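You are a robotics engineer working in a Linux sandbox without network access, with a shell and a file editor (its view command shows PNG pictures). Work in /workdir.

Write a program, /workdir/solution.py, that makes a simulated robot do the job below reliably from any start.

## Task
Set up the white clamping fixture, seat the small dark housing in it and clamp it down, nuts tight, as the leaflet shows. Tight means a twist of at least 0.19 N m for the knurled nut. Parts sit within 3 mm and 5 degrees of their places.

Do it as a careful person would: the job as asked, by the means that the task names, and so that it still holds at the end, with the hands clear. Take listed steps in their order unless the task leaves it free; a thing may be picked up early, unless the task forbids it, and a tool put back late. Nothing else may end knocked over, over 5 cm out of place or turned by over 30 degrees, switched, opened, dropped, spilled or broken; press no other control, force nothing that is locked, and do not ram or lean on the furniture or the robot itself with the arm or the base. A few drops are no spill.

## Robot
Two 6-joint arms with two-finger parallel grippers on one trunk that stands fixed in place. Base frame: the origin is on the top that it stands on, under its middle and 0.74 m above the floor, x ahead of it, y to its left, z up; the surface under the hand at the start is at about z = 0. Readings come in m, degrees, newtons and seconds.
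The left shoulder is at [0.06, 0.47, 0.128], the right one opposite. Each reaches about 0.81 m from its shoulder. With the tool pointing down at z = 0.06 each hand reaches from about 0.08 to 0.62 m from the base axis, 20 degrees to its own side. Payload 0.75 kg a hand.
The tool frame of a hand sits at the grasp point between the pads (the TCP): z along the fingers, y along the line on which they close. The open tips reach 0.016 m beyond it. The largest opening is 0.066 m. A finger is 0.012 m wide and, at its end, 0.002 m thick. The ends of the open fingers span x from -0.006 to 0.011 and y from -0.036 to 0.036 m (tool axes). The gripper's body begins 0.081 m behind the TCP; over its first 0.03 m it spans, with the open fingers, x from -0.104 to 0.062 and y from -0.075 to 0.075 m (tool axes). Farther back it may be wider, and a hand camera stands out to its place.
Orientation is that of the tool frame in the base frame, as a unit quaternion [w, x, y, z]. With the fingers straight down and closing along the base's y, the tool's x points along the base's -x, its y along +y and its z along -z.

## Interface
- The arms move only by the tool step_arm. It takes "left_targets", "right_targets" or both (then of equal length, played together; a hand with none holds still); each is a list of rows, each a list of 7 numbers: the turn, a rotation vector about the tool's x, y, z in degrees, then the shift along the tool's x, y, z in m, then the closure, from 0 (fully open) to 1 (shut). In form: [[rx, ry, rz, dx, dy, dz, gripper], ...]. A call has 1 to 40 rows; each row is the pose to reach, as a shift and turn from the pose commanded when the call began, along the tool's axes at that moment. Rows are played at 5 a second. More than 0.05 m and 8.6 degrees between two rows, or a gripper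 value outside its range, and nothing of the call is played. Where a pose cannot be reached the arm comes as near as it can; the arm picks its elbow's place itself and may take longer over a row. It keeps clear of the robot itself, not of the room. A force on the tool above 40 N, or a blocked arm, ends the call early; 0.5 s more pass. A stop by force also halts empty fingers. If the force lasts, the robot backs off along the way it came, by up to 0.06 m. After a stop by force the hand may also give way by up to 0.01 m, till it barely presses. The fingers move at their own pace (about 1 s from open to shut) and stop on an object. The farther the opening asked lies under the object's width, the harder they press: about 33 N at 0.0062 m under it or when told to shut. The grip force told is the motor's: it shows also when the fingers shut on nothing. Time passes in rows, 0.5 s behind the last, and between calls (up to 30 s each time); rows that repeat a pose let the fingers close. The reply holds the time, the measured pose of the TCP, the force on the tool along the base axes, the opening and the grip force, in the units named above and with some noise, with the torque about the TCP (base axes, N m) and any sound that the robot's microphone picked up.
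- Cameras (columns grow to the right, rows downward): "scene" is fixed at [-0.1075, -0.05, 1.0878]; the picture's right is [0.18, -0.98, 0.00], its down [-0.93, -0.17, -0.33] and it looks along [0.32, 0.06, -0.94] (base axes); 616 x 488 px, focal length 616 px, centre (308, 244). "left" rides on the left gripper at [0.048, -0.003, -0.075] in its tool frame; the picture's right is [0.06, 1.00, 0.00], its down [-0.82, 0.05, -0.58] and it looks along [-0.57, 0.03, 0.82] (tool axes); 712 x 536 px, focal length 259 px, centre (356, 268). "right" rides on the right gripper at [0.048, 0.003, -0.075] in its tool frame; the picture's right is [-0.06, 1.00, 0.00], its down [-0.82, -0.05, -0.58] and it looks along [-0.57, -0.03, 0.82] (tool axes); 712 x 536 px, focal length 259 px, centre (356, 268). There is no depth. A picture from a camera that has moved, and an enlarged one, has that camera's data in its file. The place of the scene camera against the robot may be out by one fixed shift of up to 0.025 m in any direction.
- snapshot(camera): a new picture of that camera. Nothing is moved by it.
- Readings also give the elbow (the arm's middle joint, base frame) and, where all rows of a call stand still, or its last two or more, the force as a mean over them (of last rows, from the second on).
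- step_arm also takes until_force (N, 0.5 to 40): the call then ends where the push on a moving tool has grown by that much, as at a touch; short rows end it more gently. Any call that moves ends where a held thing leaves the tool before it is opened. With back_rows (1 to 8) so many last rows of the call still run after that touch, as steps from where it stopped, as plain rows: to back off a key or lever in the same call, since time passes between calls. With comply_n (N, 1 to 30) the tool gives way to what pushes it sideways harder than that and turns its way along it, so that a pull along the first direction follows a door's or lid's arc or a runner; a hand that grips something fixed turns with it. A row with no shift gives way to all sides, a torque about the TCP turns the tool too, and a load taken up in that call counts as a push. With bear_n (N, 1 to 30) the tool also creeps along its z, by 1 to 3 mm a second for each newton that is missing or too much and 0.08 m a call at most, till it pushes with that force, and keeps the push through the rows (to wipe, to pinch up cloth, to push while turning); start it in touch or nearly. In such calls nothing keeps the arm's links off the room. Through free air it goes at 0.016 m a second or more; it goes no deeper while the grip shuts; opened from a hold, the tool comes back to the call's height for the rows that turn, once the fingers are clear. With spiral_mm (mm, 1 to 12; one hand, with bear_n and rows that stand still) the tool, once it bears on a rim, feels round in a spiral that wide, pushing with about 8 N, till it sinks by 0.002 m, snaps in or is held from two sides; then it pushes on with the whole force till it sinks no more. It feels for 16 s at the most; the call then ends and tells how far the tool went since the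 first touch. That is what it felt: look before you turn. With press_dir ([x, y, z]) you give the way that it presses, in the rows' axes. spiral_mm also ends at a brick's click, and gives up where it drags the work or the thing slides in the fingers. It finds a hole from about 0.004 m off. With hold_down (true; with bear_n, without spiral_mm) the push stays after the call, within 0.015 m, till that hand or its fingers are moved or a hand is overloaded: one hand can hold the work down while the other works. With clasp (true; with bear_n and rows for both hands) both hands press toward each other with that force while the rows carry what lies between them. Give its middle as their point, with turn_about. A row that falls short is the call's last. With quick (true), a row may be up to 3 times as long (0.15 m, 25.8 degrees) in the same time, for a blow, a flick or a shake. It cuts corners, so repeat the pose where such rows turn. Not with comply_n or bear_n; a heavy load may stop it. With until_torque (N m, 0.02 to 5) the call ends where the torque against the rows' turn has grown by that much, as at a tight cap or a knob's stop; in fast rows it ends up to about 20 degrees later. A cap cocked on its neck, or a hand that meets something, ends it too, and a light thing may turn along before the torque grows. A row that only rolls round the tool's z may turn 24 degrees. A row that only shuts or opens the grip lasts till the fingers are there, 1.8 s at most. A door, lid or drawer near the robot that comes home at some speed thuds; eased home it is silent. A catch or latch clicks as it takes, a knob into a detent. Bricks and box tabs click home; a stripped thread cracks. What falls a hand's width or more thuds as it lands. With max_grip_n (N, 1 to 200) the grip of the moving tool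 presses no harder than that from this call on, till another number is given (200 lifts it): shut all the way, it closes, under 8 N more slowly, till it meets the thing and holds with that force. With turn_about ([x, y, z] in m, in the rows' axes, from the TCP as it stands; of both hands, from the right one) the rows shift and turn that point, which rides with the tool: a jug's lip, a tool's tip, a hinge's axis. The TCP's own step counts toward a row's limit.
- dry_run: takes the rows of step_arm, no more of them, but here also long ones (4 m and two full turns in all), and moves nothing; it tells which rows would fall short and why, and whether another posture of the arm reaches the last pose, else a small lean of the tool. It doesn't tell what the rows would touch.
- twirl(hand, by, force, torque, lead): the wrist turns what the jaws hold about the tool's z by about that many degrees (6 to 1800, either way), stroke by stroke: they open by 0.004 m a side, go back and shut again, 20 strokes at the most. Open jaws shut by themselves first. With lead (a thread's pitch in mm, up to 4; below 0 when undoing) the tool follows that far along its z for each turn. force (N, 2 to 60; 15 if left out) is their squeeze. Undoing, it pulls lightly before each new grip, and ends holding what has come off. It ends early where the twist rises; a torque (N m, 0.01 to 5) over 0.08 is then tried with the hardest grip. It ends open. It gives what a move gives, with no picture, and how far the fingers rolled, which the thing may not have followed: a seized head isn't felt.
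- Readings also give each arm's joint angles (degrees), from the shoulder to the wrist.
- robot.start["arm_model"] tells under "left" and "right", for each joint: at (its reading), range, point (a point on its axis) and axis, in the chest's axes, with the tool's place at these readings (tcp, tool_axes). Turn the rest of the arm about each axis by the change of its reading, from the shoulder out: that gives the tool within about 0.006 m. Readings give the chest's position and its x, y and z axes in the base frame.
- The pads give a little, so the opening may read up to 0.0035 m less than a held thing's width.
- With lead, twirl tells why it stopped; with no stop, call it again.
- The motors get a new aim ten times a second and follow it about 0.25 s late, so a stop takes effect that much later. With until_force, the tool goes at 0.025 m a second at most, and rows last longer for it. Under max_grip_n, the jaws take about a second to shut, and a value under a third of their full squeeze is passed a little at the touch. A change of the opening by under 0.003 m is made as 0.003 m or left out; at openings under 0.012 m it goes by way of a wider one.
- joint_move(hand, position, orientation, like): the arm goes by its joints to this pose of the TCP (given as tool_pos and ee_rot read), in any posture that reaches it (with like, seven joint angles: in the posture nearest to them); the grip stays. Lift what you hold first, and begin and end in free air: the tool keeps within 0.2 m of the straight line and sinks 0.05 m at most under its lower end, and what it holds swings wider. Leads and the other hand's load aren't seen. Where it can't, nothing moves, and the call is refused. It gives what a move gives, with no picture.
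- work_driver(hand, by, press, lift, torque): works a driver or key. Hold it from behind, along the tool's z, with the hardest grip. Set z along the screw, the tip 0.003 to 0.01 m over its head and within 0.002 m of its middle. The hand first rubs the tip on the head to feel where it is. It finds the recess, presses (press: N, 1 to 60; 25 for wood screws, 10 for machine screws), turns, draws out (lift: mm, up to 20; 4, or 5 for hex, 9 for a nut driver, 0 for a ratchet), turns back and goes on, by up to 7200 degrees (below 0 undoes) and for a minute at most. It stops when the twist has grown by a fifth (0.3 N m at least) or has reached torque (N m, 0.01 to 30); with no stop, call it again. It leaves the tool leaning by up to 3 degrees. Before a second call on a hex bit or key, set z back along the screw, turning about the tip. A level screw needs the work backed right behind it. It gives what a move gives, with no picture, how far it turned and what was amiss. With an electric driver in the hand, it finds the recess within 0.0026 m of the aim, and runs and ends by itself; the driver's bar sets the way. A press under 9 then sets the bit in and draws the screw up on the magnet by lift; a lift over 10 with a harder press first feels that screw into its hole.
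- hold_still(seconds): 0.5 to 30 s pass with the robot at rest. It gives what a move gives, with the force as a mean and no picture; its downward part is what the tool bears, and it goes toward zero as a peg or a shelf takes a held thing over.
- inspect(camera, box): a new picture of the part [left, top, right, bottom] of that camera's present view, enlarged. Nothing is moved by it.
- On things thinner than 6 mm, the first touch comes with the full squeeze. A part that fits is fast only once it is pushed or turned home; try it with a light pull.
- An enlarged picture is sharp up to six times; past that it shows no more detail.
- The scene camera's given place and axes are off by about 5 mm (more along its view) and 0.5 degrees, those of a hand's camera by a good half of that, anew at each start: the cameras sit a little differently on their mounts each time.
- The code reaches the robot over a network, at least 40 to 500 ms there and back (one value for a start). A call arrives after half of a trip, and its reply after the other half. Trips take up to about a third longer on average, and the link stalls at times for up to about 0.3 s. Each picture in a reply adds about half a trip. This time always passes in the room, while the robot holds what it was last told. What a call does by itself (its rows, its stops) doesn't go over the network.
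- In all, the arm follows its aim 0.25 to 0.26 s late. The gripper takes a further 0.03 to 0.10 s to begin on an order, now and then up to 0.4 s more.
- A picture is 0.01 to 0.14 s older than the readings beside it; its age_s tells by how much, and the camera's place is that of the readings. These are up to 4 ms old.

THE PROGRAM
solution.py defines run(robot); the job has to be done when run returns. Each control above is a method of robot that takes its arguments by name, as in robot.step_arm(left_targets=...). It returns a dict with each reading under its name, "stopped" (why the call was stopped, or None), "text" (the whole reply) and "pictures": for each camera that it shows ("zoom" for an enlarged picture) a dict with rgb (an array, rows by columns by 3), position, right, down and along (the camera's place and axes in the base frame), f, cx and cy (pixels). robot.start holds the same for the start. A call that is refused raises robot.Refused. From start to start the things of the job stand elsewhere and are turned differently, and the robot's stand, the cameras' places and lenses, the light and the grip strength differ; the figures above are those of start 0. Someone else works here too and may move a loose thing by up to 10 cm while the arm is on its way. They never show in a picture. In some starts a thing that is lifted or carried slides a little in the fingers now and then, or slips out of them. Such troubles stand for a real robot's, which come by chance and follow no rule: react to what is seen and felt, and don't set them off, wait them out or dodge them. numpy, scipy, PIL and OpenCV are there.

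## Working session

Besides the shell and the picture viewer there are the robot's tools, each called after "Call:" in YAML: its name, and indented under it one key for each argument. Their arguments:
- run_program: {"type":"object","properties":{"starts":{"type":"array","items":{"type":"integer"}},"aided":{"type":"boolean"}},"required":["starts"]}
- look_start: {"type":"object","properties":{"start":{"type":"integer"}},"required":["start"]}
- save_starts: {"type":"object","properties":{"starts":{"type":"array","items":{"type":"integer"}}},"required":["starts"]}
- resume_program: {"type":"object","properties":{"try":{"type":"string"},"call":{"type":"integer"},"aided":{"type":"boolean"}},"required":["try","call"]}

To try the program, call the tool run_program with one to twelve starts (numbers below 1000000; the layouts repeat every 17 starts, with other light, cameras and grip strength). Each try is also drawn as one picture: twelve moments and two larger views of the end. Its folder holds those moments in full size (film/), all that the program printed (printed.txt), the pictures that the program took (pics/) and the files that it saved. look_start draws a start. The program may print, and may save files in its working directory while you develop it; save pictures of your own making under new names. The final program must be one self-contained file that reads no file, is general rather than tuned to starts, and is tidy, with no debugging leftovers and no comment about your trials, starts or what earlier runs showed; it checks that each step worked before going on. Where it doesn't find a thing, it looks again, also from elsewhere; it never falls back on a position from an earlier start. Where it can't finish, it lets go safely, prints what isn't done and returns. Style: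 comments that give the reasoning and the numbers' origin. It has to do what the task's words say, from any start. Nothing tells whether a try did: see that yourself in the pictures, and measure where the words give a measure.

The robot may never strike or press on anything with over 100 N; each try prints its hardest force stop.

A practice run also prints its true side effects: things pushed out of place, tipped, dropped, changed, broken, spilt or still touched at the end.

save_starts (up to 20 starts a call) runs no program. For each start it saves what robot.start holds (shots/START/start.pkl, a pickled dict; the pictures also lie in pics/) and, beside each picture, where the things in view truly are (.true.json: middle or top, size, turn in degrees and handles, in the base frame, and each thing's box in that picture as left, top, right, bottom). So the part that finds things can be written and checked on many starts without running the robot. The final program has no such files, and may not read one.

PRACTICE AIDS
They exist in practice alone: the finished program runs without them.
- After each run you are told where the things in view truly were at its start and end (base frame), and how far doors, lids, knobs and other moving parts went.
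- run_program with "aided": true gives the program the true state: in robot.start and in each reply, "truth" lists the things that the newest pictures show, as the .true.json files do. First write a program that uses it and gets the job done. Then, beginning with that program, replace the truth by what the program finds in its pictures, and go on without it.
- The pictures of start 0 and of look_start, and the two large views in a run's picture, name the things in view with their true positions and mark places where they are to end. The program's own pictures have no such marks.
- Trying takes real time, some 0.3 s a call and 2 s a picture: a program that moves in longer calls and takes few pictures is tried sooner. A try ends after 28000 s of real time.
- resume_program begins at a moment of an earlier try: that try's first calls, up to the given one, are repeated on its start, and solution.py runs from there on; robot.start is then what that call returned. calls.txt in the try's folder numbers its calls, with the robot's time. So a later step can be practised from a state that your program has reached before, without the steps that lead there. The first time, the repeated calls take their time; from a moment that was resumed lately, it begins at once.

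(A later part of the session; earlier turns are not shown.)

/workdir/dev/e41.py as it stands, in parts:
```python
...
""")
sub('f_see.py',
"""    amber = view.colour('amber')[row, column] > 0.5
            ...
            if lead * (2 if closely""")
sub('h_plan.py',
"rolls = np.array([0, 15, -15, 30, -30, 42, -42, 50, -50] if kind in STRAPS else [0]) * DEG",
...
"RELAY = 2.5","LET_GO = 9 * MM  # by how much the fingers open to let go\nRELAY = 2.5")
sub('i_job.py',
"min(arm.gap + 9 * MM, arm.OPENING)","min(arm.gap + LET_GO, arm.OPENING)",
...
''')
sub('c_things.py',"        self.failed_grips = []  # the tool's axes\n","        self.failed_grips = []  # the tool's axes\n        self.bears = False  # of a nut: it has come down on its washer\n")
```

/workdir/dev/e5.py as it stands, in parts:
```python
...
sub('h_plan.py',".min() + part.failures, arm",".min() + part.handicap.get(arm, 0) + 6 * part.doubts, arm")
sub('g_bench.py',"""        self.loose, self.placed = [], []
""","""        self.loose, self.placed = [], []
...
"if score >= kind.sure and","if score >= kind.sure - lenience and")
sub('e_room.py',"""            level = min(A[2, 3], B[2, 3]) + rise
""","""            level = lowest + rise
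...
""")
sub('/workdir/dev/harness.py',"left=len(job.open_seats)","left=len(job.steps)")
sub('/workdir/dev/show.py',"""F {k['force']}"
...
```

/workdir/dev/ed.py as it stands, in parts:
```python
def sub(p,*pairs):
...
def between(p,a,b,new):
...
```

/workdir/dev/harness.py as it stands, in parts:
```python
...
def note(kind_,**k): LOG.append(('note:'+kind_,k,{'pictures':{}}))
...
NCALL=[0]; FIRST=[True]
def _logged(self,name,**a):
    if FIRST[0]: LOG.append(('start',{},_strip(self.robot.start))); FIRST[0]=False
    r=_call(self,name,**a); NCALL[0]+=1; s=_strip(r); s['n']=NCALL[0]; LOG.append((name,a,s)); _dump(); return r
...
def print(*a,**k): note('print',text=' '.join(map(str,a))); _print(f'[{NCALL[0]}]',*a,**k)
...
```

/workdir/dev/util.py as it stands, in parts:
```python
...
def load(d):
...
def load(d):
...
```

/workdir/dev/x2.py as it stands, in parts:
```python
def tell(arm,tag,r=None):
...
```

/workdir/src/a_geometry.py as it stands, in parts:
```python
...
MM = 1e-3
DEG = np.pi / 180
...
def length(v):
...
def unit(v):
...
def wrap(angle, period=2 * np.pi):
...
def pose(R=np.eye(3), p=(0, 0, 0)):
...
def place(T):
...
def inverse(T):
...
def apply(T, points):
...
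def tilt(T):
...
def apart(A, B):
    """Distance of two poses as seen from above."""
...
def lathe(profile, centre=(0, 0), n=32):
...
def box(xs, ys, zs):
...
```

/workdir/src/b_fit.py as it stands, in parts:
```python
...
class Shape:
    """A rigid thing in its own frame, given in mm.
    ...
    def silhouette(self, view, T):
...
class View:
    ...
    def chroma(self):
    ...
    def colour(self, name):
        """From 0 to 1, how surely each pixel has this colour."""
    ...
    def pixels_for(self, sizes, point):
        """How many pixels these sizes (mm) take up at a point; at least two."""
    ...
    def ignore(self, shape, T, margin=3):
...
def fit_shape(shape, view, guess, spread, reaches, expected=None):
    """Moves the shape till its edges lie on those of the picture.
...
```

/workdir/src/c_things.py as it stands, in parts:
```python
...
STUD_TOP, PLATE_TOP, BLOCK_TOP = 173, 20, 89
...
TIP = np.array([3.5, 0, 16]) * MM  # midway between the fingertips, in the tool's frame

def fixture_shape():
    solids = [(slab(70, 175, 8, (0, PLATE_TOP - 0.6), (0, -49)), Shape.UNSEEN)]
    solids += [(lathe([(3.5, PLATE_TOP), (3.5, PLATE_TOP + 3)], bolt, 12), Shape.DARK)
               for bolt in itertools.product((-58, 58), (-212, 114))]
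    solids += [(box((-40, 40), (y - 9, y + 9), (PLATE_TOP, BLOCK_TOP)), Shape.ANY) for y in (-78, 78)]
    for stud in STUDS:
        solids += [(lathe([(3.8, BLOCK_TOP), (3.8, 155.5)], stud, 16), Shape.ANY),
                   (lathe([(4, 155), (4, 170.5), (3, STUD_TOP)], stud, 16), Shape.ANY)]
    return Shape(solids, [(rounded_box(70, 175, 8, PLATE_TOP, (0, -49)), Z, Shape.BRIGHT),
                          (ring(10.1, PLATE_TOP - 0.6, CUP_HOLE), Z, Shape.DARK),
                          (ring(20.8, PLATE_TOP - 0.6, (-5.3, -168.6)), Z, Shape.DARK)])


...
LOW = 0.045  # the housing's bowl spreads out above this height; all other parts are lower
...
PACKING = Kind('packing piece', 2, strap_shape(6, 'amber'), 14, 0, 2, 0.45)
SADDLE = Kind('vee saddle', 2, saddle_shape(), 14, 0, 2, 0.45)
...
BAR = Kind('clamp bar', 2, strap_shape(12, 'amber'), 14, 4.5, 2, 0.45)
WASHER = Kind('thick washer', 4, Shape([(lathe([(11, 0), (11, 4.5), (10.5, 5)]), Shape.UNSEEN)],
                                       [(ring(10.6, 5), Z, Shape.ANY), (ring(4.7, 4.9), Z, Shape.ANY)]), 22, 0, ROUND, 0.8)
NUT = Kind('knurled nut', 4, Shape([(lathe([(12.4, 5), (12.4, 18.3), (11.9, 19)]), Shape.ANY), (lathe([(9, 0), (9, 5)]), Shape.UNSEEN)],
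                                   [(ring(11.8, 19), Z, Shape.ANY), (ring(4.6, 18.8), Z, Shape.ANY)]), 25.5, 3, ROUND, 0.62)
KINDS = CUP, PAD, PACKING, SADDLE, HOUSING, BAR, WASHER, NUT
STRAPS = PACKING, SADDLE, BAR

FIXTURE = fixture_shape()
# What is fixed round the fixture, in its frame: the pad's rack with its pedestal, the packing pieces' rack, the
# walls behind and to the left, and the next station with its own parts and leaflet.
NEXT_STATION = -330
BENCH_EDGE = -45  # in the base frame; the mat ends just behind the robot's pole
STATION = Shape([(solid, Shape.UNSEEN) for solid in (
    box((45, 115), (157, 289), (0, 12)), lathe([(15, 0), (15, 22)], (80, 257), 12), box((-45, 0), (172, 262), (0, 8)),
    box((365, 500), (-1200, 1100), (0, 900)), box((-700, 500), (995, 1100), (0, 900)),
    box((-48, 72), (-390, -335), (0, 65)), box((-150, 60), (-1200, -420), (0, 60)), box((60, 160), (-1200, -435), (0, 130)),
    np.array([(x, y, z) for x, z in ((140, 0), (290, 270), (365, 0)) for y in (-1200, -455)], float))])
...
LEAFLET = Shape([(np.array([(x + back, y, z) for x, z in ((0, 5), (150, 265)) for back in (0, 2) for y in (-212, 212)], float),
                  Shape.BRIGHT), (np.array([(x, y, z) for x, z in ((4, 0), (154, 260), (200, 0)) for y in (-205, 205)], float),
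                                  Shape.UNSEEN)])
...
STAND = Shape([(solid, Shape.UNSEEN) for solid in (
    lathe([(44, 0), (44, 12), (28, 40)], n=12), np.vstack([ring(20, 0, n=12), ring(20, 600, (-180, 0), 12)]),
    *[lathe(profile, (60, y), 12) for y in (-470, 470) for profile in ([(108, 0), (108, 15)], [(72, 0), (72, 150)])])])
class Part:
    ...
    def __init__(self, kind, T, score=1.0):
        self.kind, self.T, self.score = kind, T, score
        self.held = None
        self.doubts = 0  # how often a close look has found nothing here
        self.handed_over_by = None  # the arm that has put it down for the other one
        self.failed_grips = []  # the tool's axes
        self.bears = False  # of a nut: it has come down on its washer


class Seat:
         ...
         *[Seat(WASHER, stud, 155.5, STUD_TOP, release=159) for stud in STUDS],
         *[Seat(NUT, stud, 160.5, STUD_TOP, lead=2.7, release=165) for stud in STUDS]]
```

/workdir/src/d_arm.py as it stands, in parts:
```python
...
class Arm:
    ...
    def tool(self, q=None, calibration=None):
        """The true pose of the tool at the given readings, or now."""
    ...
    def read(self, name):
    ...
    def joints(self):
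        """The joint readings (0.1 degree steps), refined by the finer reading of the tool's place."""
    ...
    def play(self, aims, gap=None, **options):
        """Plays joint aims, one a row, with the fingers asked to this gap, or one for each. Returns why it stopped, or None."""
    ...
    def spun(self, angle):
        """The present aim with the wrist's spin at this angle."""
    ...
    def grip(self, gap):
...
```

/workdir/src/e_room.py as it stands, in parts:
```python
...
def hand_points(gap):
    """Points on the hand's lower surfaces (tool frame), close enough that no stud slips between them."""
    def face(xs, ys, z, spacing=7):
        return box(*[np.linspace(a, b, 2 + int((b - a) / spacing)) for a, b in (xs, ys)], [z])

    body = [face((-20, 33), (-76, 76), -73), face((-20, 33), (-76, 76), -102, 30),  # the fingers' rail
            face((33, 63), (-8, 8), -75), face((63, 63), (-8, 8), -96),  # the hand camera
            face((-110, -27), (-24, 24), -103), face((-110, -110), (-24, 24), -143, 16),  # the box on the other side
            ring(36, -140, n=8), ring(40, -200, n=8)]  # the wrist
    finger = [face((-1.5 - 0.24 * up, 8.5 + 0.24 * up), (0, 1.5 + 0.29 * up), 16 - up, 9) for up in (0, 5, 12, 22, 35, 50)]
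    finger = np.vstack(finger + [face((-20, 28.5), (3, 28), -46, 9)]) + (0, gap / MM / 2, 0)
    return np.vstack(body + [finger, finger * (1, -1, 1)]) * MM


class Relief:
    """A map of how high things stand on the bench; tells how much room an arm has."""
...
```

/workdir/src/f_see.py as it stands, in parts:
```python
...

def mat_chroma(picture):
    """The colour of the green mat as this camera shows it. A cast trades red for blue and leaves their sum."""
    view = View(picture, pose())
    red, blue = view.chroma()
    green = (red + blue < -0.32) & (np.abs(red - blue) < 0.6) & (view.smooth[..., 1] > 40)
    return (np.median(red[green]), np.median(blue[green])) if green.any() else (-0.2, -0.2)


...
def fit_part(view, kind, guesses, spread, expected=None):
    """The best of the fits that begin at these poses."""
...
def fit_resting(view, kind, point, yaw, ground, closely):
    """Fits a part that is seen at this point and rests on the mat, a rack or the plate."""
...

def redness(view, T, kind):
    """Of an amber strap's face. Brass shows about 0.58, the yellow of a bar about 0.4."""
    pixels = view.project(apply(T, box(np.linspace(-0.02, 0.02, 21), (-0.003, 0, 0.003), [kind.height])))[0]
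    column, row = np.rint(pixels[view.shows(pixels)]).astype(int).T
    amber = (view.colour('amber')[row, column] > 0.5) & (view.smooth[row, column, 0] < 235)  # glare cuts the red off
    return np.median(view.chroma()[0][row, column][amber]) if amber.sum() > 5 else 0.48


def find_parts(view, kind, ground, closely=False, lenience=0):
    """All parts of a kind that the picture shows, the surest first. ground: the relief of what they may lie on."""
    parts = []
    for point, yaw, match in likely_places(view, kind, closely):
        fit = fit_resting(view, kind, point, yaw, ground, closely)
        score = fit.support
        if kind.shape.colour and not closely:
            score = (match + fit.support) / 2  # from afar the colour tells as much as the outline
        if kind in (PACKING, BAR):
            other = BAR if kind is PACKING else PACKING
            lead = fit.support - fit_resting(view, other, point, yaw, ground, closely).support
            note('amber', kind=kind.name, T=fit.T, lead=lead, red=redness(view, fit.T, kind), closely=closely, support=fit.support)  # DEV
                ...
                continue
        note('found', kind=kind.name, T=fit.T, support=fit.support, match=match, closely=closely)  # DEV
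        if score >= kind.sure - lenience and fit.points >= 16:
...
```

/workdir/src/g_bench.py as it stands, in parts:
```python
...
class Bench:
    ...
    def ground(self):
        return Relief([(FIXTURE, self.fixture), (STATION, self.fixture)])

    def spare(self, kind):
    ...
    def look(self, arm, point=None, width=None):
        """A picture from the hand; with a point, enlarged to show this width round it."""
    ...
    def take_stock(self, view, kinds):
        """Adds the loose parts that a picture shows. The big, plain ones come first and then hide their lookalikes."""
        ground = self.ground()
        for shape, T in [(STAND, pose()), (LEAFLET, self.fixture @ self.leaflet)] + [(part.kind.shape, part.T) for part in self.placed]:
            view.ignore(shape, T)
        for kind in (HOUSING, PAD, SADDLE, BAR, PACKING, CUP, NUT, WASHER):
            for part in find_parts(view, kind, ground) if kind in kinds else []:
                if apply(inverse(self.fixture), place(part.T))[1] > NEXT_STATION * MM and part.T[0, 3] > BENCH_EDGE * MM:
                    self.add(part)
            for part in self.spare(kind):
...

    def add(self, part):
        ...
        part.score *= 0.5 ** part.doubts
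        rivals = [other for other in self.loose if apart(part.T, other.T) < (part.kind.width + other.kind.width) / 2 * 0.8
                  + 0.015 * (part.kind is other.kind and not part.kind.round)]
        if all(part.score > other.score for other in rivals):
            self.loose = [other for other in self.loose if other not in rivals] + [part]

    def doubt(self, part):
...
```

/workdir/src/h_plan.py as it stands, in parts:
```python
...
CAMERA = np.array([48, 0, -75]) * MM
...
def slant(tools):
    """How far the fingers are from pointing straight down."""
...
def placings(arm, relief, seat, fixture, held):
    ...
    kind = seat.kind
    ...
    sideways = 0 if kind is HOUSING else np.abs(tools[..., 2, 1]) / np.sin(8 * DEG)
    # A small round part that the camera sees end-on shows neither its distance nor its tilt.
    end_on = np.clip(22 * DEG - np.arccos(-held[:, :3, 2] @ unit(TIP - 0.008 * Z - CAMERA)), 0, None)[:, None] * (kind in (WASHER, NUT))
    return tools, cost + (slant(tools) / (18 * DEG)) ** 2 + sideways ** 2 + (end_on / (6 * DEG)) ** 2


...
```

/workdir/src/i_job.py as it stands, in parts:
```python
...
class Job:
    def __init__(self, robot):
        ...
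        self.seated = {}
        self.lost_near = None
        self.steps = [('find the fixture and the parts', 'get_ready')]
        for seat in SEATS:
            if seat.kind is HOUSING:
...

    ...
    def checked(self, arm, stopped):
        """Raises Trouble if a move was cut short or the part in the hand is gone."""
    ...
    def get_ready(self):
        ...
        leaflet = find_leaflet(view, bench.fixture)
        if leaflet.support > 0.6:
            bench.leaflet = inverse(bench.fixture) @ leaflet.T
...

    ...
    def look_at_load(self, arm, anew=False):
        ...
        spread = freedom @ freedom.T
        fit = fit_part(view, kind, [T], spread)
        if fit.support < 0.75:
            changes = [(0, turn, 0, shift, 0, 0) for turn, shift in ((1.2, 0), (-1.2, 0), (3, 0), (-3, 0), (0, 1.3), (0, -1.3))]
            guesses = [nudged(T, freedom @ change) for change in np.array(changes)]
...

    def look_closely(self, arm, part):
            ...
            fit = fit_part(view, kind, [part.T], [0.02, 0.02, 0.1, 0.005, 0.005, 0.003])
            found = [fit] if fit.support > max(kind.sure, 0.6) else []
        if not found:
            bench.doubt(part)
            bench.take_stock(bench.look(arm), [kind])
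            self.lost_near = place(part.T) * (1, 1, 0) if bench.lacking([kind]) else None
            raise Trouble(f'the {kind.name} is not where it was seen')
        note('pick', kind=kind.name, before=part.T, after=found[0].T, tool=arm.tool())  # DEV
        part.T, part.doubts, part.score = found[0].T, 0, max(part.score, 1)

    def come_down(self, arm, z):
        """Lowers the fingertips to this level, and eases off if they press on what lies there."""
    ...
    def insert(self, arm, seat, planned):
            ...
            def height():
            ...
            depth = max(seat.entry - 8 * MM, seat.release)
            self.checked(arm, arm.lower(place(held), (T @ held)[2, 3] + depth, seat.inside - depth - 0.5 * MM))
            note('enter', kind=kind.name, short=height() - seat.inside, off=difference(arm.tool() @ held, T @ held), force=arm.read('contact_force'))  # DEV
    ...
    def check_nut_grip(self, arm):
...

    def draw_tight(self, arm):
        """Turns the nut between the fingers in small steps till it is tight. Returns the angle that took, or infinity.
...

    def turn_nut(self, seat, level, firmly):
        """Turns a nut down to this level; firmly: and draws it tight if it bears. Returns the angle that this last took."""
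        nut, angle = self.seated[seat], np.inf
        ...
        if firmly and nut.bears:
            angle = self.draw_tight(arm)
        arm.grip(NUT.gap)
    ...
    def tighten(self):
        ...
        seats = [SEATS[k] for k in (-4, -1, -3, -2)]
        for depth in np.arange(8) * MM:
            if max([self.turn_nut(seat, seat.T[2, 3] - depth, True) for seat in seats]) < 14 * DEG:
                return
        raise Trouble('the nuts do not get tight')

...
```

View /workdir/tmp/a.png

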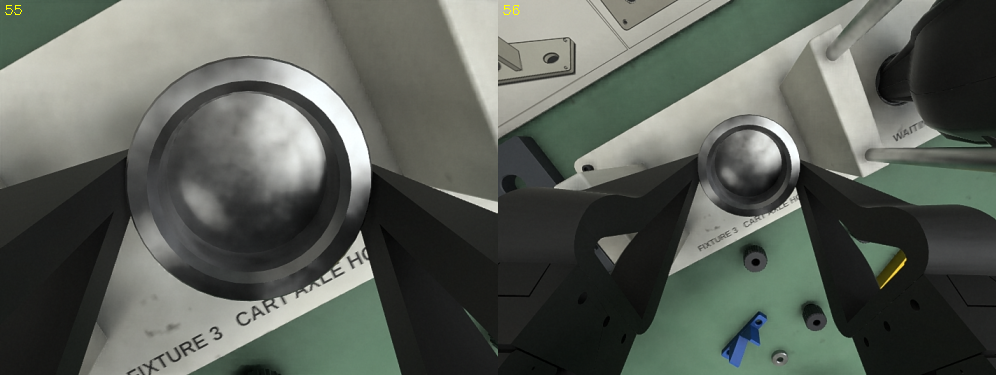

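```bash
cd /workdir; cp -r src old/src_023; cd dev; cat > e_tmp.py <<'EOF'
from ed import *
# hand model
sub('e_room.py', """    body = [face((-20, 33), (-76, 76), -73), face((-20, 33), (-76, 76), -102, 30),  # the fingers' rail
""", """    body = [face((-20, 33), (-76, 76), -73),  # the fingers' rail, and its sides
            *[face((x, x), (-76, 76), z) for x in (-20, 33) for z in (-88, -102)], *[face((-20, 33), (y, y), -102) for y in (-76, 76)],
""",
"""        return box(*[np.linspace(a, b, 2 + int((b - a) / spacing)) for a, b in (xs, ys)], [z])
""", """        return box(*[np.linspace(a, b, 1 + int(np.ceil((b - a) / spacing))) for a, b in (xs, ys)], [z])
""")
# colours
between('f_see.py', 'def redness(view, T, kind):', 'def find_parts(', '''def brassiness(view, T, kind):
    """Above zero if an amber strap is brass, below if it is a yellow bar.

    Where green lies between red and blue does not change with a whitish gloss: 0.43 of the way for brass, 0.24 for
    the paint. The shaded faces mirror the mat, so only the brighter half counts.
    """
    amber = (kind.shape.silhouette(view, T) > 0) & (view.colour('amber') > 0.5)
    if amber.sum() < 6:
        return 0
    amber &= view.smooth[..., 1] >= np.median(view.smooth[..., 1][amber])
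    red, blue = (np.exp(chroma[amber] + MAT_CHROMA) for chroma in view.chroma())
    return np.median((red - 1) / (red - blue)) - 0.32


def mistaken(view, T, kind, lead=0):
    """Whether this is the other kind of amber strap. lead: by how much better this kind's outline fits."""
    return kind in AMBER and lead + 8 * brassiness(view, T, kind) * (1 if kind is PACKING else -1) < 0


''')
between('f_see.py', '        if kind in (PACKING, BAR):\n            other', "        note('found'", """        if kind in AMBER:
            lead = fit.support - fit_resting(view, BAR if kind is PACKING else PACKING, point, yaw, ground, closely).support
            note('amber', kind=kind.name, T=fit.T, lead=lead, red=brassiness(view, fit.T, kind), closely=closely, support=fit.support)  # DEV
            if mistaken(view, fit.T, kind, lead * (2 if closely else 0.5)):
                continue
""")
sub('f_see.py', "if green.any() else (-0.2, -0.2)", "if green.any() else (MAT_CHROMA, MAT_CHROMA)",
    "def mat_chroma(picture):", "MAT_CHROMA = -0.205  # log(red / green) and log(blue / green) of the mat in white light\n\n\ndef mat_chroma(picture):")
sub('c_things.py', "STRAPS = PACKING, SADDLE, BAR\n", "STRAPS, AMBER = (PACKING, SADDLE, BAR), (PACKING, BAR)\n",
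"""    solids += [(lathe([(3.5, PLATE_TOP), (3.5, PLATE_TOP + 3)], bolt, 12), Shape.DARK)
               for bolt in itertools.product((-58, 58), (-212, 114))]
""", """    solids += bolt_heads()
""",
"def fixture_shape():", """def bolt_heads():
    return [(lathe([(3.5, PLATE_TOP), (3.5, PLATE_TOP + 3)], bolt, 12), Shape.DARK) for bolt in itertools.product((-58, 58), (-212, 114))]


def fixture_shape():""",
"FIXTURE = fixture_shape()\n", "FIXTURE, BOLTS = fixture_shape(), Shape(bolt_heads())\n",
"lead=2.7, release=165", "lead=1.7, release=165",
"""        self.bears = False  # of a nut: it has come down on its washer
""", """        self.bears = False  # of a nut: it has come down on its washer
        self.tight_at = None  # of a nut: the wrist's spin at which it was last found tight
""")
sub('g_bench.py', """        return Relief([(FIXTURE, self.fixture), (STATION, self.fixture)])
""", """        return Relief([(FIXTURE, self.fixture), (STATION, self.fixture), (LEAFLET, self.fixture @ self.leaflet)])
""",
"""        for shape, T in [(STAND, pose()), (LEAFLET, self.fixture @ self.leaflet)] + [(part.kind.shape, part.T) for part in self.placed]:
            view.ignore(shape, T)
""", """        for shape, T in [(STAND, pose()), (LEAFLET, self.fixture @ self.leaflet)] + [(part.kind.shape, part.T) for part in self.placed]:
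            view.ignore(shape, T)
        view.ignore(BOLTS, self.fixture, view.pixels_for([4], place(self.fixture))[0])
""",
"""                if apply(inverse(self.fixture), place(part.T))[1] > NEXT_STATION * MM and part.T[0, 3] > BENCH_EDGE * MM:
""", """                if (apply(inverse(self.fixture), place(part.T))[1] > NEXT_STATION * MM and part.T[0, 3] > BENCH_EDGE * MM
                        and ground.height(place(part.T)) < LOW):
""",
"""        rivals = [other for other in self.loose if apart(part.T, other.T) < (part.kind.width + other.kind.width) / 2 * 0.8
                  + 0.015 * (part.kind is other.kind and not part.kind.round)]
        if all(part.score > other.score for other in rivals):
            self.loose = [other for other in self.loose if other not in rivals] + [part]
""", """        if all(part.score > other.score for other in self.rivals(part)):
            self.settle(part)

    def rivals(self, part):
        return [other for other in self.loose if apart(part.T, other.T) < (part.kind.width + other.kind.width) / 2 * 0.8
                + 0.015 * (part.kind is other.kind and not part.kind.round)]

    def settle(self, part):
        \"\"\"Takes a find for true, instead of any other in its place.\"\"\"
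        rivals = self.rivals(part)
        self.loose = [other for other in self.loose if other not in rivals] + [part]
""")
sub('h_plan.py', """    # A small round part that the camera sees end-on shows neither its distance nor its tilt.
    end_on = np.clip(22 * DEG - np.arccos(-held[:, :3, 2] @ unit(TIP - 0.008 * Z - CAMERA)), 0, None)[:, None] * (kind in (WASHER, NUT))
    return tools, cost + (slant(tools) / (18 * DEG)) ** 2 + sideways ** 2 + (end_on / (6 * DEG)) ** 2
""", """    # A small part's distance from the camera is hard to tell. Seen aslant, that shows as an error to the side;
    # and a nut that is seen end-on can't be told from one that stands a few mm higher.
    aslant = np.arccos(-held[:, :3, 2] @ unit(TIP - 0.008 * Z - CAMERA))[:, None] / DEG
    awkward = np.abs(aslant - np.clip(aslant, *{WASHER: (0, 33), NUT: (22, 36)}.get(kind, (0, 180)))) / 6
    return tools, cost + (slant(tools) / (18 * DEG)) ** 2 + sideways ** 2 + awkward ** 2
""")
sub('i_job.py', "if leaflet.support > 0.6:", "if leaflet.support > 0.4:  # an arm may hide half of it",
"""        fit = fit_part(view, kind, [T], spread)
        if fit.support < 0.75:
""", """        # Most likely it lies as it did. A wide search could take the edges of what is behind it for its own.
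        fit = fit_shape(kind.shape, view, T, spread, view.pixels_for((1.2, 1, 0.8), place(T)))
        if anew or fit.support < 0.7:
            fit = max(fit, fit_part(view, kind, [T], spread), key=lambda fit: fit.support)
        if fit.support < 0.75:
""",
"""            found = [fit] if fit.support > max(kind.sure, 0.6) else []
""", """            found = [fit] if fit.support > max(kind.sure, 0.6) and not mistaken(view, fit.T, kind) else []
""",
"bench.take_stock(bench.look(arm), [kind])\n", "bench.take_stock(bench.look(arm), AMBER if kind in AMBER else [kind])\n",
"""        part.T, part.doubts, part.score = found[0].T, 0, max(part.score, 1)
""", """        part.T, part.doubts, part.score = found[0].T, 0, max(part.score, 1)
        bench.settle(part)
""",
"(T @ held)[2, 3] + depth, seat.inside - depth - 0.5 * MM))", "(T @ held)[2, 3] + depth, 3 * MM))",
)
between('i_job.py', '    def draw_tight(self, arm):', '    def turn_nut(', '''    def draw_tight(self, arm, nut):
        """Turns a nut in small steps till it is tight. Returns how far it has given since it last was, or infinity.

        A stop on torque comes so late that the fingers would roll off a tight nut; so the twist is read at rest.
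        The knurl grips best with the fingers turned as they were the last time.
        """
        before, nut.tight_at = nut.tight_at, None
        start = -50 * DEG if before is None else wrap(before, np.pi) - 8 * DEG
        self.checked(arm, arm.play([arm.aim, arm.spun(start - 10 * DEG), arm.spun(start), arm.spun(start)], NUT.gap))
        friction = arm.twist
        self.checked(arm, arm.grip(0))
        self.check_nut_grip(arm)
        most, best = 0, start
        for spin in np.arange(start + 4 * DEG, min(start + 100 * DEG, 164 * DEG), 4 * DEG):
            self.checked(arm, arm.play([arm.spun(spin)] * 2))
            twist = arm.twist - friction
            most, best = max((most, best), (twist, spin))
            note('step', angle=(spin - start) / DEG, spin=(arm.joints()[5] - start) / DEG, twist=twist, friction=friction, gap=arm.gap / MM, F=arm.read('contact_force'), yaw=[t['yaw'] for t in self.link.state.get('truth', []) if 'nut' in t['name'] and length(t['centre'] - place(arm.tool())) < 0.03])  # DEV
            # 0.19 N m are asked for, and the reading is good to some 0.03. Where the twist falls again, the pads slip.
            if twist > 0.28 or most > max(0.24, twist + 0.09):
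                nut.tight_at = best
                break
        return np.inf if before is None or nut.tight_at is None else best - start - 8 * DEG

''')
sub('i_job.py', "angle = self.draw_tight(arm)", "angle = self.draw_tight(arm, nut)",
 "and draws it tight if it bears. Returns the angle that this last took.", "and draws it tight if it bears. Returns how far it gave then.",
"""        for depth in np.arange(8) * MM:
            if max([self.turn_nut(seat, seat.T[2, 3] - depth, True) for seat in seats]) < 14 * DEG:
                return
""", """        while self.rounds < 9:
            given = [self.turn_nut(seat, seat.T[2, 3] - self.rounds * MM, True) for seat in seats]
            self.rounds += 1
            if max(given) < 14 * DEG:
                return
""",
"        self.lost_near = None\n        self.steps", "        self.lost_near = None\n        self.rounds = 0  # of tightening\n        self.steps")
sub('/workdir/dev/harness.py', "    if FIRST[0]:", "    if NCALL[0]>1350: print('DEV: too many calls'); raise SystemExit\n    if FIRST[0]:")
EOF
python e_tmp.py; sed -i 's/^            px=v.project.*$/            rows.append((d,last["n"],vk["side"],k["closely"],c[0]["name"][0]=="b",brassiness(v,k["T"],kind))); continue/' t51.py; python t51.py; python - <<'EOF'
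import pickle,numpy as np
rows=pickle.load(open('/workdir/tmp/amber.pk','rb'))
for sc in (1,0):
  for b in (1,0): print(sc,b,np.sort([r[5] for r in rows if (r[2]=='scene')==sc and r[4]==b]).round(2)[::1 if b else -1][:16])
EOF
cat t44.py >/dev/null; for s in 26 31 32 29; do python t44.py 023_start$s 2>/dev/null | grep -v stop | sed -n 5,24p | cut -d'F' -f1 | cut -c1-150 | sed 's/| spin//; s/gap.*yaw//' | tr '\n' ';'; echo; done
```

```text
190
1 1 [-0.05 -0.01  0.05  0.06  0.09  0.1   0.1   0.11  0.11  0.11  0.11  0.11
  0.11  0.11  0.11  0.11]
1 0 [-0.06 -0.06 -0.07 -0.07 -0.07 -0.07 -0.07 -0.07 -0.08 -0.08 -0.08 -0.08
 -0.08 -0.09 -0.09 -0.09]
0 1 [-0.01 -0.01  0.04  0.04  0.04  0.05  0.05  0.05  0.06  0.07  0.07  0.08
  0.08  0.08  0.08  0.08]
0 0 [-0.04 -0.04 -0.04 -0.04 -0.05 -0.05 -0.05 -0.05 -0.05 -0.05 -0.06 -0.06
 -0.06 -0.06 -0.06 -0.06]
660 nut 0 z 160.5 ;666 nut 3 z 160.5 ;682 nut 1 fr 0.06 tw 19 19 18 23 22 21 14  26/28  [-124.0] [-140.0] ;696 nut 2 fr 0.06 tw -11  3/4  [95.0] [95.0] ;711 nut 0 fr 0.05 tw 33  2/4  [] [] ;725 nut 3 fr 0.03 tw 26 24 27 26 35  18/20  [23.0] [9.0] ;733 nut 1 fr 0.03 tw 36  3/4  [-141.0] [-141.0] ;751 nut 2 fr 0.02 tw -3 3 11 11 12 11 22 21 24 23 25 34  47/48  [96.0] [64.0] ;765 nut 0 fr 0.01 tw 45  3/4  [] [] ;780 nut 3 fr 0.05 tw -1 11 15 24 31  19/20  [11.0] [10.0] ;788 nut 1 fr 0.05 tw 36  3/4  [-141.0] [-141.0] ;798 nut 2 fr 0.03 tw 20 28 32  11/12  [63.0] [56.0] ;806 nut 0 fr 0.05 tw 32  3/4  [] [] ;816 nut 3 fr 0.05 tw -11  4/4  [10.0] [10.0] ;824 nut 1 fr 0.05 tw 36  3/4  [-142.0] [-142.0] ;837 nut 2 fr 0.05 tw 5 14 27 28  15/16  [56.0] [51.0] ;845 nut 0 fr 0.04 tw 29  3/4  [] [] ;854 nut 3 fr 0.08 tw -7 -9  8/8  [10.0] [10.0] ;861 nut 1 fr 0.05 tw 34  3/4  [-142.0] [-142.0] ;876 nut 2 fr 0.04 tw -0 9 14 28  15/16  [52.0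] [51.0] ;
648 nut 0 z 160.5 ;658 nut 3 z 160.5 ;681 nut 1 fr 0.06 tw 20 20 18 19 17 22 18 18 -4  35/36  [] [] ;701 nut 2 fr -0.00 tw 14 13 19 15 24 23 23 29  31/32  [34.0] [6.0] ;716 nut 0 fr 0.03 tw 28 28  7/8  [-67.0] [-68.0] ;733 nut 3 fr 0.04 tw 26 25 24 26 26 3  23/24  [-95.0] [-99.0] ;749 nut 1 fr 0.02 tw -2 8 23 33  15/16  [] [] ;765 nut 2 fr 0.01 tw 12 12 8 1  16/16  [6.0] [5.0] ;776 nut 0 fr -0.00 tw 36  3/4  [-68.0] [-68.0] ;788 nut 3 fr 0.01 tw 20 33  7/8  [-100.0] [-101.0] ;806 nut 1 fr 0.06 tw -4 -5 19 34  15/16  [] [] ;818 nut 2 fr 0.04 tw 14 11 8 2  16/16  [5.0] [4.0] ;828 nut 0 fr 0.03 tw 28  3/4  [-68.0] [-68.0] ;838 nut 3 fr 0.01 tw 15 29  7/8  [-101.0] [-101.0] ;856 nut 1 fr 0.06 tw -8 -0 14 25 27 23 18 -4  31/32  [] [] ;873 nut 2 fr -0.00 tw 17 16 11 10 -2  20/20  [4.0] [3.0] ;883 nut 0 fr -0.02 tw 31  3/4  [-68.0] [-68.0] ;901 nut 3 fr 0.05 tw 11 20 26 21 26 23 9  27/28  [-102.0] [-105.0] ;915 nut 1 fr 0.03 tw -4 -3 15 37  15/16  [] [] ;925 nut 2 fr 0.01 tw 20 14 2  11/12  [2.0] [2.0] ;
724 nut 0 z 160.5 ;732 nut 3 z 160.5 ;742 nut 1 z 160.5 ;757 nut 2 fr 0.06 tw 9 -7  7/8  [] [] ;781 nut 0 fr 0.04 tw 21 19 23 18 24 19 24 21 26 26 28 26 28 30  54/56  [158.0] [109.0] ;792 nut 3 fr 0.04 tw 37  2/4  [124.0] [124.0] ;805 nut 1 fr 0.04 tw 29  2/4  [-118.0] [-118.0] ;816 nut 2 fr 0.06 tw 10 -4  8/8  [] [] ;828 nut 0 fr 0.02 tw 24 25 31  11/12  [109.0] [102.0] ;839 nut 3 fr 0.04 tw 43  3/4  [124.0] [124.0] ;848 nut 1 fr 0.05 tw 36  3/4  [-119.0] [-119.0] ;858 nut 2 fr 0.05 tw 16 7  7/8  [] [] ;874 nut 0 fr 0.07 tw 5 17 23 23 26 33  23/24  [103.0] [93.0] ;882 nut 3 fr 0.04 tw 40  3/4  [123.0] [123.0] ;891 nut 1 fr 0.05 tw 36  3/4  [-119.0] [-119.0] ;903 nut 2 fr 0.03 tw 17 -6  8/8  [] [] ;918 nut 0 fr 0.03 tw -5 5 10 18 20 35  23/24  [94.0] [92.0] ;929 nut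 3 fr 0.01 tw 40  3/4  [123.0] [123.0] ;938 nut 1 fr 0.04 tw 39  3/4  [-120.0] [-120.0] ;950 nut 2 fr 0.04 tw 13 9 -6  12/12  [] [] ;
758 nut 0 z 160.5 ;768 nut 3 z 160.5 ;778 nut 1 z 160.5 ;806 nut 2 fr 0.05 tw -6 6 8 16 12 19 15 21 19 20 17 18 22 20 23 26 26 23 31  75/76  [112.0] [50.0] ;819 nut 0 fr 0.06 tw 35  2/4  [] [] ;836 nut 3 fr 0.02 tw 34  2/4  [-141.0] [-141.0] ;851 nut 1 fr 0.01 tw 37  2/4  [153.0] [153.0] ;865 nut 2 fr 0.04 tw 12 15 -3  12/12  [50.0] [50.0] ;873 nut 0 fr 0.08 tw 30  3/4  [] [] ;886 nut 3 fr 0.04 tw 32  3/4  [-142.0] [-142.0] ;894 nut 1 fr 0.05 tw 37  3/4  [152.0] [152.0] ;909 nut 2 fr 0.05 tw 16 14 9 -6  16/16  [49.0] [49.0] ;920 nut 0 fr 0.04 tw 35  3/4  [] [] ;930 nut 3 fr 0.01 tw 33  3/4  [-143.0] [-143.0] ;939 nut 1 fr 0.04 tw 37  3/4  [152.0] [152.0] ;951 nut 2 fr 0.05 tw 15 13 -5  11/12  [48.0] [48.0] ;964 nut 0 fr 0.06 tw 36  3/4  [] [] ;976 nut 3 fr 0.01 tw 32  3/4  [-144.0] [-144.0] ;985 nut 1 fr 0.06 tw 34  3/4  [151.0] [151.0] ;1000 nut 2 fr 0.04 tw 23 21 19 7  16/16  [47.0] [46.0] ;
```

```bash
cd /workdir; wc -l src/*.py dev/harness.py; cat dev/build.sh; ls; ls old
```

```text
   152 src/a_geometry.py
   221 src/b_fit.py
   166 src/c_things.py
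   308 src/d_arm.py
   103 src/e_room.py
   205 src/f_see.py
   155 src/g_bench.py
   200 src/h_plan.py
   486 src/i_job.py
    55 dev/harness.py
  2051 total
#!/bin/bash
cd /workdir; cat src/*.py dev/harness.py "$@" > solution.py; python -c "import ast;ast.parse(open('solution.py').read())"
dev
old
pics
runs
shots
solution.py
src
start0
tmp
a_geometry.py
b_fit.py
d_arm.py
src_016
src_020
src_023
```

```bash
cd /workdir; cat src/g_bench.py
```

```text
# ---------------------------------------------------------------- what is known of the work place

class Bench:
    """Keeps the places of the fixture and the parts, takes the pictures and calibrates the arms by them."""

    def __init__(self, link):
        self.link = link
        self.arms = [Arm(link, side) for side in ('left', 'right')]
        self.mats = {name: mat_chroma(picture) for name, picture in link.robot.start['pictures'].items()}
        self.scene_lens = link.robot.start['pictures']['scene']
        self.scene_pose = camera_pose(self.scene_lens)
        self.fixture = None
        self.leaflet = pose(p=(0.12, 0.12, 0))  # in the fixture's frame
        self.sightings = []  # of the fixture: arm, joint readings, pose in the camera's frame, weight
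        self.loose, self.placed = [], []
        self.mistaken = []  # finds that a close look did not bear out

    def things(self, without=()):
        """Shape and pose of all that stands on the bench."""
        fixed = [(STAND, pose())]
        if self.fixture is not None:
            fixed += [(FIXTURE, self.fixture), (STATION, self.fixture), (LEAFLET, self.fixture @ self.leaflet)]
        return fixed + [(part.kind.shape, part.T) for part in self.loose + self.placed if part not in without and part.held is None]

    def to_come(self):
        """The housing in its seat, which will stand in the hands' way more than any other part."""
        return [(HOUSING.shape, self.fixture @ seat.T) for seat in SEATS if seat.kind is HOUSING]

    def ground(self):
        return Relief([(FIXTURE, self.fixture), (STATION, self.fixture), (LEAFLET, self.fixture @ self.leaflet)])

    def spare(self, kind):
        """The loose parts of a kind, no more of them than there are."""
        missing = kind.count - sum(part.kind is kind for part in self.placed)
        return sorted((part for part in self.loose if part.kind is kind), key=lambda part: (part.doubts, -part.score))[:missing]

    def lacking(self, kinds):
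        return [kind for kind in kinds
                if sum(part.kind is kind and not part.doubts for part in self.spare(kind) + self.placed) < kind.count]

    # -- pictures

    def look(self, arm, point=None, width=None):
        """A picture from the hand; with a point, enlarged to show this width round it."""
        T = arm.tool() @ arm.camera_on_tool()
        window = None if point is None else View(arm.lens, T).window(point, width)
        view = View(self.link.picture(arm.side, window), T, self.mats[arm.side])
        view.ignore(finger_shape(arm.gap), arm.tool(), view.pixels_for([0.7], place(arm.tool()))[0])
        note('view', side=arm.side, q=arm.joints(), gap=arm.gap, T=T, tool=arm.tool())  # DEV
        return view

    def overview(self, point=None, width=None):
        window = None if point is None else View(self.scene_lens, self.scene_pose).window(point, width)
        view = View(self.link.picture('scene', window), self.scene_pose, self.mats['scene'])
        note('view', side='scene', T=self.scene_pose)  # DEV
        return view

    def take_stock(self, view, kinds):
        """Adds the loose parts that a picture shows. The big, plain ones come first and then hide their lookalikes."""
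        ground = self.ground()
        for shape, T in [(STAND, pose()), (LEAFLET, self.fixture @ self.leaflet)] + [(part.kind.shape, part.T) for part in self.placed]:
            view.ignore(shape, T)
        view.ignore(BOLTS, self.fixture, view.pixels_for([4], place(self.fixture))[0])
        for kind in (HOUSING, PAD, SADDLE, BAR, PACKING, CUP, NUT, WASHER):
            for part in find_parts(view, kind, ground) if kind in kinds else []:
                if (apply(inverse(self.fixture), place(part.T))[1] > NEXT_STATION * MM and part.T[0, 3] > BENCH_EDGE * MM
                        and ground.height(place(part.T)) < LOW):
                    self.add(part)
            for part in self.spare(kind):
                if kind is HOUSING:
                    view.ignore(kind.shape, part.T, view.pixels_for([6], place(part.T))[0])

    def add(self, part):
        """Of two finds in one place the surer one stays."""
        part.doubts = sum(other.kind is part.kind and apart(other.T, part.T) < 0.012 for other in self.mistaken)
        part.score *= 0.5 ** part.doubts
        if all(part.score > other.score for other in self.rivals(part)):
            self.settle(part)

    def rivals(self, part):
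        return [other for other in self.loose if apart(part.T, other.T) < (part.kind.width + other.kind.width) / 2 * 0.8
                + 0.015 * (part.kind is other.kind and not part.kind.round)]

    def settle(self, part):
        """Takes a find for true, instead of any other in its place."""
        rivals = self.rivals(part)
        self.loose = [other for other in self.loose if other not in rivals] + [part]

    def doubt(self, part):
        """Forgets a find. Should it turn up again in the same place, others are tried first."""
        self.loose.remove(part)
        self.mistaken.append(part)

    def fit_fixture(self, view, spread=(0.3 * DEG,) * 3 + (2 * MM,) * 3, reaches=(8, 5, 3, 2, 2)):
        for part in self.placed + self.spare(HOUSING):
            view.ignore(part.kind.shape, part.T)
        return fit_shape(FIXTURE, view, self.fixture, spread, reaches)

    # -- calibration

    def measure_fingers(self, arm):
        """Where the camera really sits, from the two open fingertips in an enlarged picture."""
        tips = np.array([(3.5 * MM, side * arm.gap / 2, 16 * MM) for side in (1, -1)])
        view = self.look(arm, apply(arm.tool(), tips.mean(0)), 0.075)
        view.T = arm.mount
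        view.blind[:] = 1
        for pixel, depth in zip(*view.project(tips)):
            cv2.circle(view.blind, tuple(map(int, pixel)), int(16 * MM * view.f / depth), 0, -1)
        fingers = finger_shape(arm.gap)
        fits = [fit_shape(fingers, view, pose(p=shift * MM), [0.1 * DEG] * 3 + [3 * MM] * 3, (24, 16, 10, 5, 3, 2), pose())
                for shift in box([0], (-3, 0, 3), (-4, 0, 4))]
        fit = max(fits, key=lambda fit: fit.support)
        note('fingers', side=arm.side, T=fit.T, support=fit.support)  # DEV
        if fit.support > 0.7:
            arm.tips_seen = apply(inverse(arm.mount) @ fit.T, TIP)
        return fit.support > 0.7

    def sight(self, arm, view, fit):
        """Adds a sighting of the fixture. Besides the fit's own error, each joint is taken to be off by 0.05 degrees."""
        q = arm.joints()
        play = arm.jacobian(q, apply(inverse(arm.tool(q)), place(fit.T))) * 0.05 * DEG
        covariance = np.linalg.inv(fit.information + np.eye(6)) + play @ play.T
        self.sightings.append((arm, q, inverse(view.T) @ fit.T, np.linalg.cholesky(np.linalg.inv(covariance)).T))

    def calibrate(self):
        """Fits both arms' calibration, and the fixture's place on the bench, to all sightings."""
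        def split(x):
            return dict(zip(self.arms, x[3:].reshape(2, -1))), pose(rot(Z, x[2]), (x[0], x[1], 0))

        def errors(x):
            calibrations, fixture = split(x)
            result = [(x[:3] - first[:3]) / spread[:3], x[3:] / spread[3:]]
            for arm, calibration in calibrations.items():
                camera = arm.camera_on_tool(calibration)
                if arm.tips_seen is not None:
                    result.append((apply(camera, arm.tips_seen) - TIP) / (0.3 * MM))
                own = [sighting[1:] for sighting in self.sightings if sighting[0] is arm]
                if own:
                    q, seen, weight = map(np.array, zip(*own))
                    result.append(weight @ difference(arm.tool(q, calibration) @ camera @ seen, fixture)[..., None])
            return np.concatenate([part.ravel() for part in result])

        first = np.r_[self.fixture[:2, 3], heading(self.fixture), *[arm.calibration for arm in self.arms]]
        spread = np.r_[0.02, 0.02, 2 * DEG, Arm.SPREAD, Arm.SPREAD]
        solution = least_squares(errors, first, x_scale=spread, loss='soft_l1', f_scale=2, max_nfev=12, ftol=1e-4)
        calibrations, fixture = split(solution.x)
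        change, self.fixture = fixture @ inverse(self.fixture), fixture
        self.scene_pose = change @ self.scene_pose
        for part in self.loose + self.placed:
            part.T = change @ part.T
        for arm, calibration in calibrations.items():
            arm.calibration = calibration
        note('cal', x=solution.x, cost=solution.cost, n=len(self.sightings))  # DEV
```

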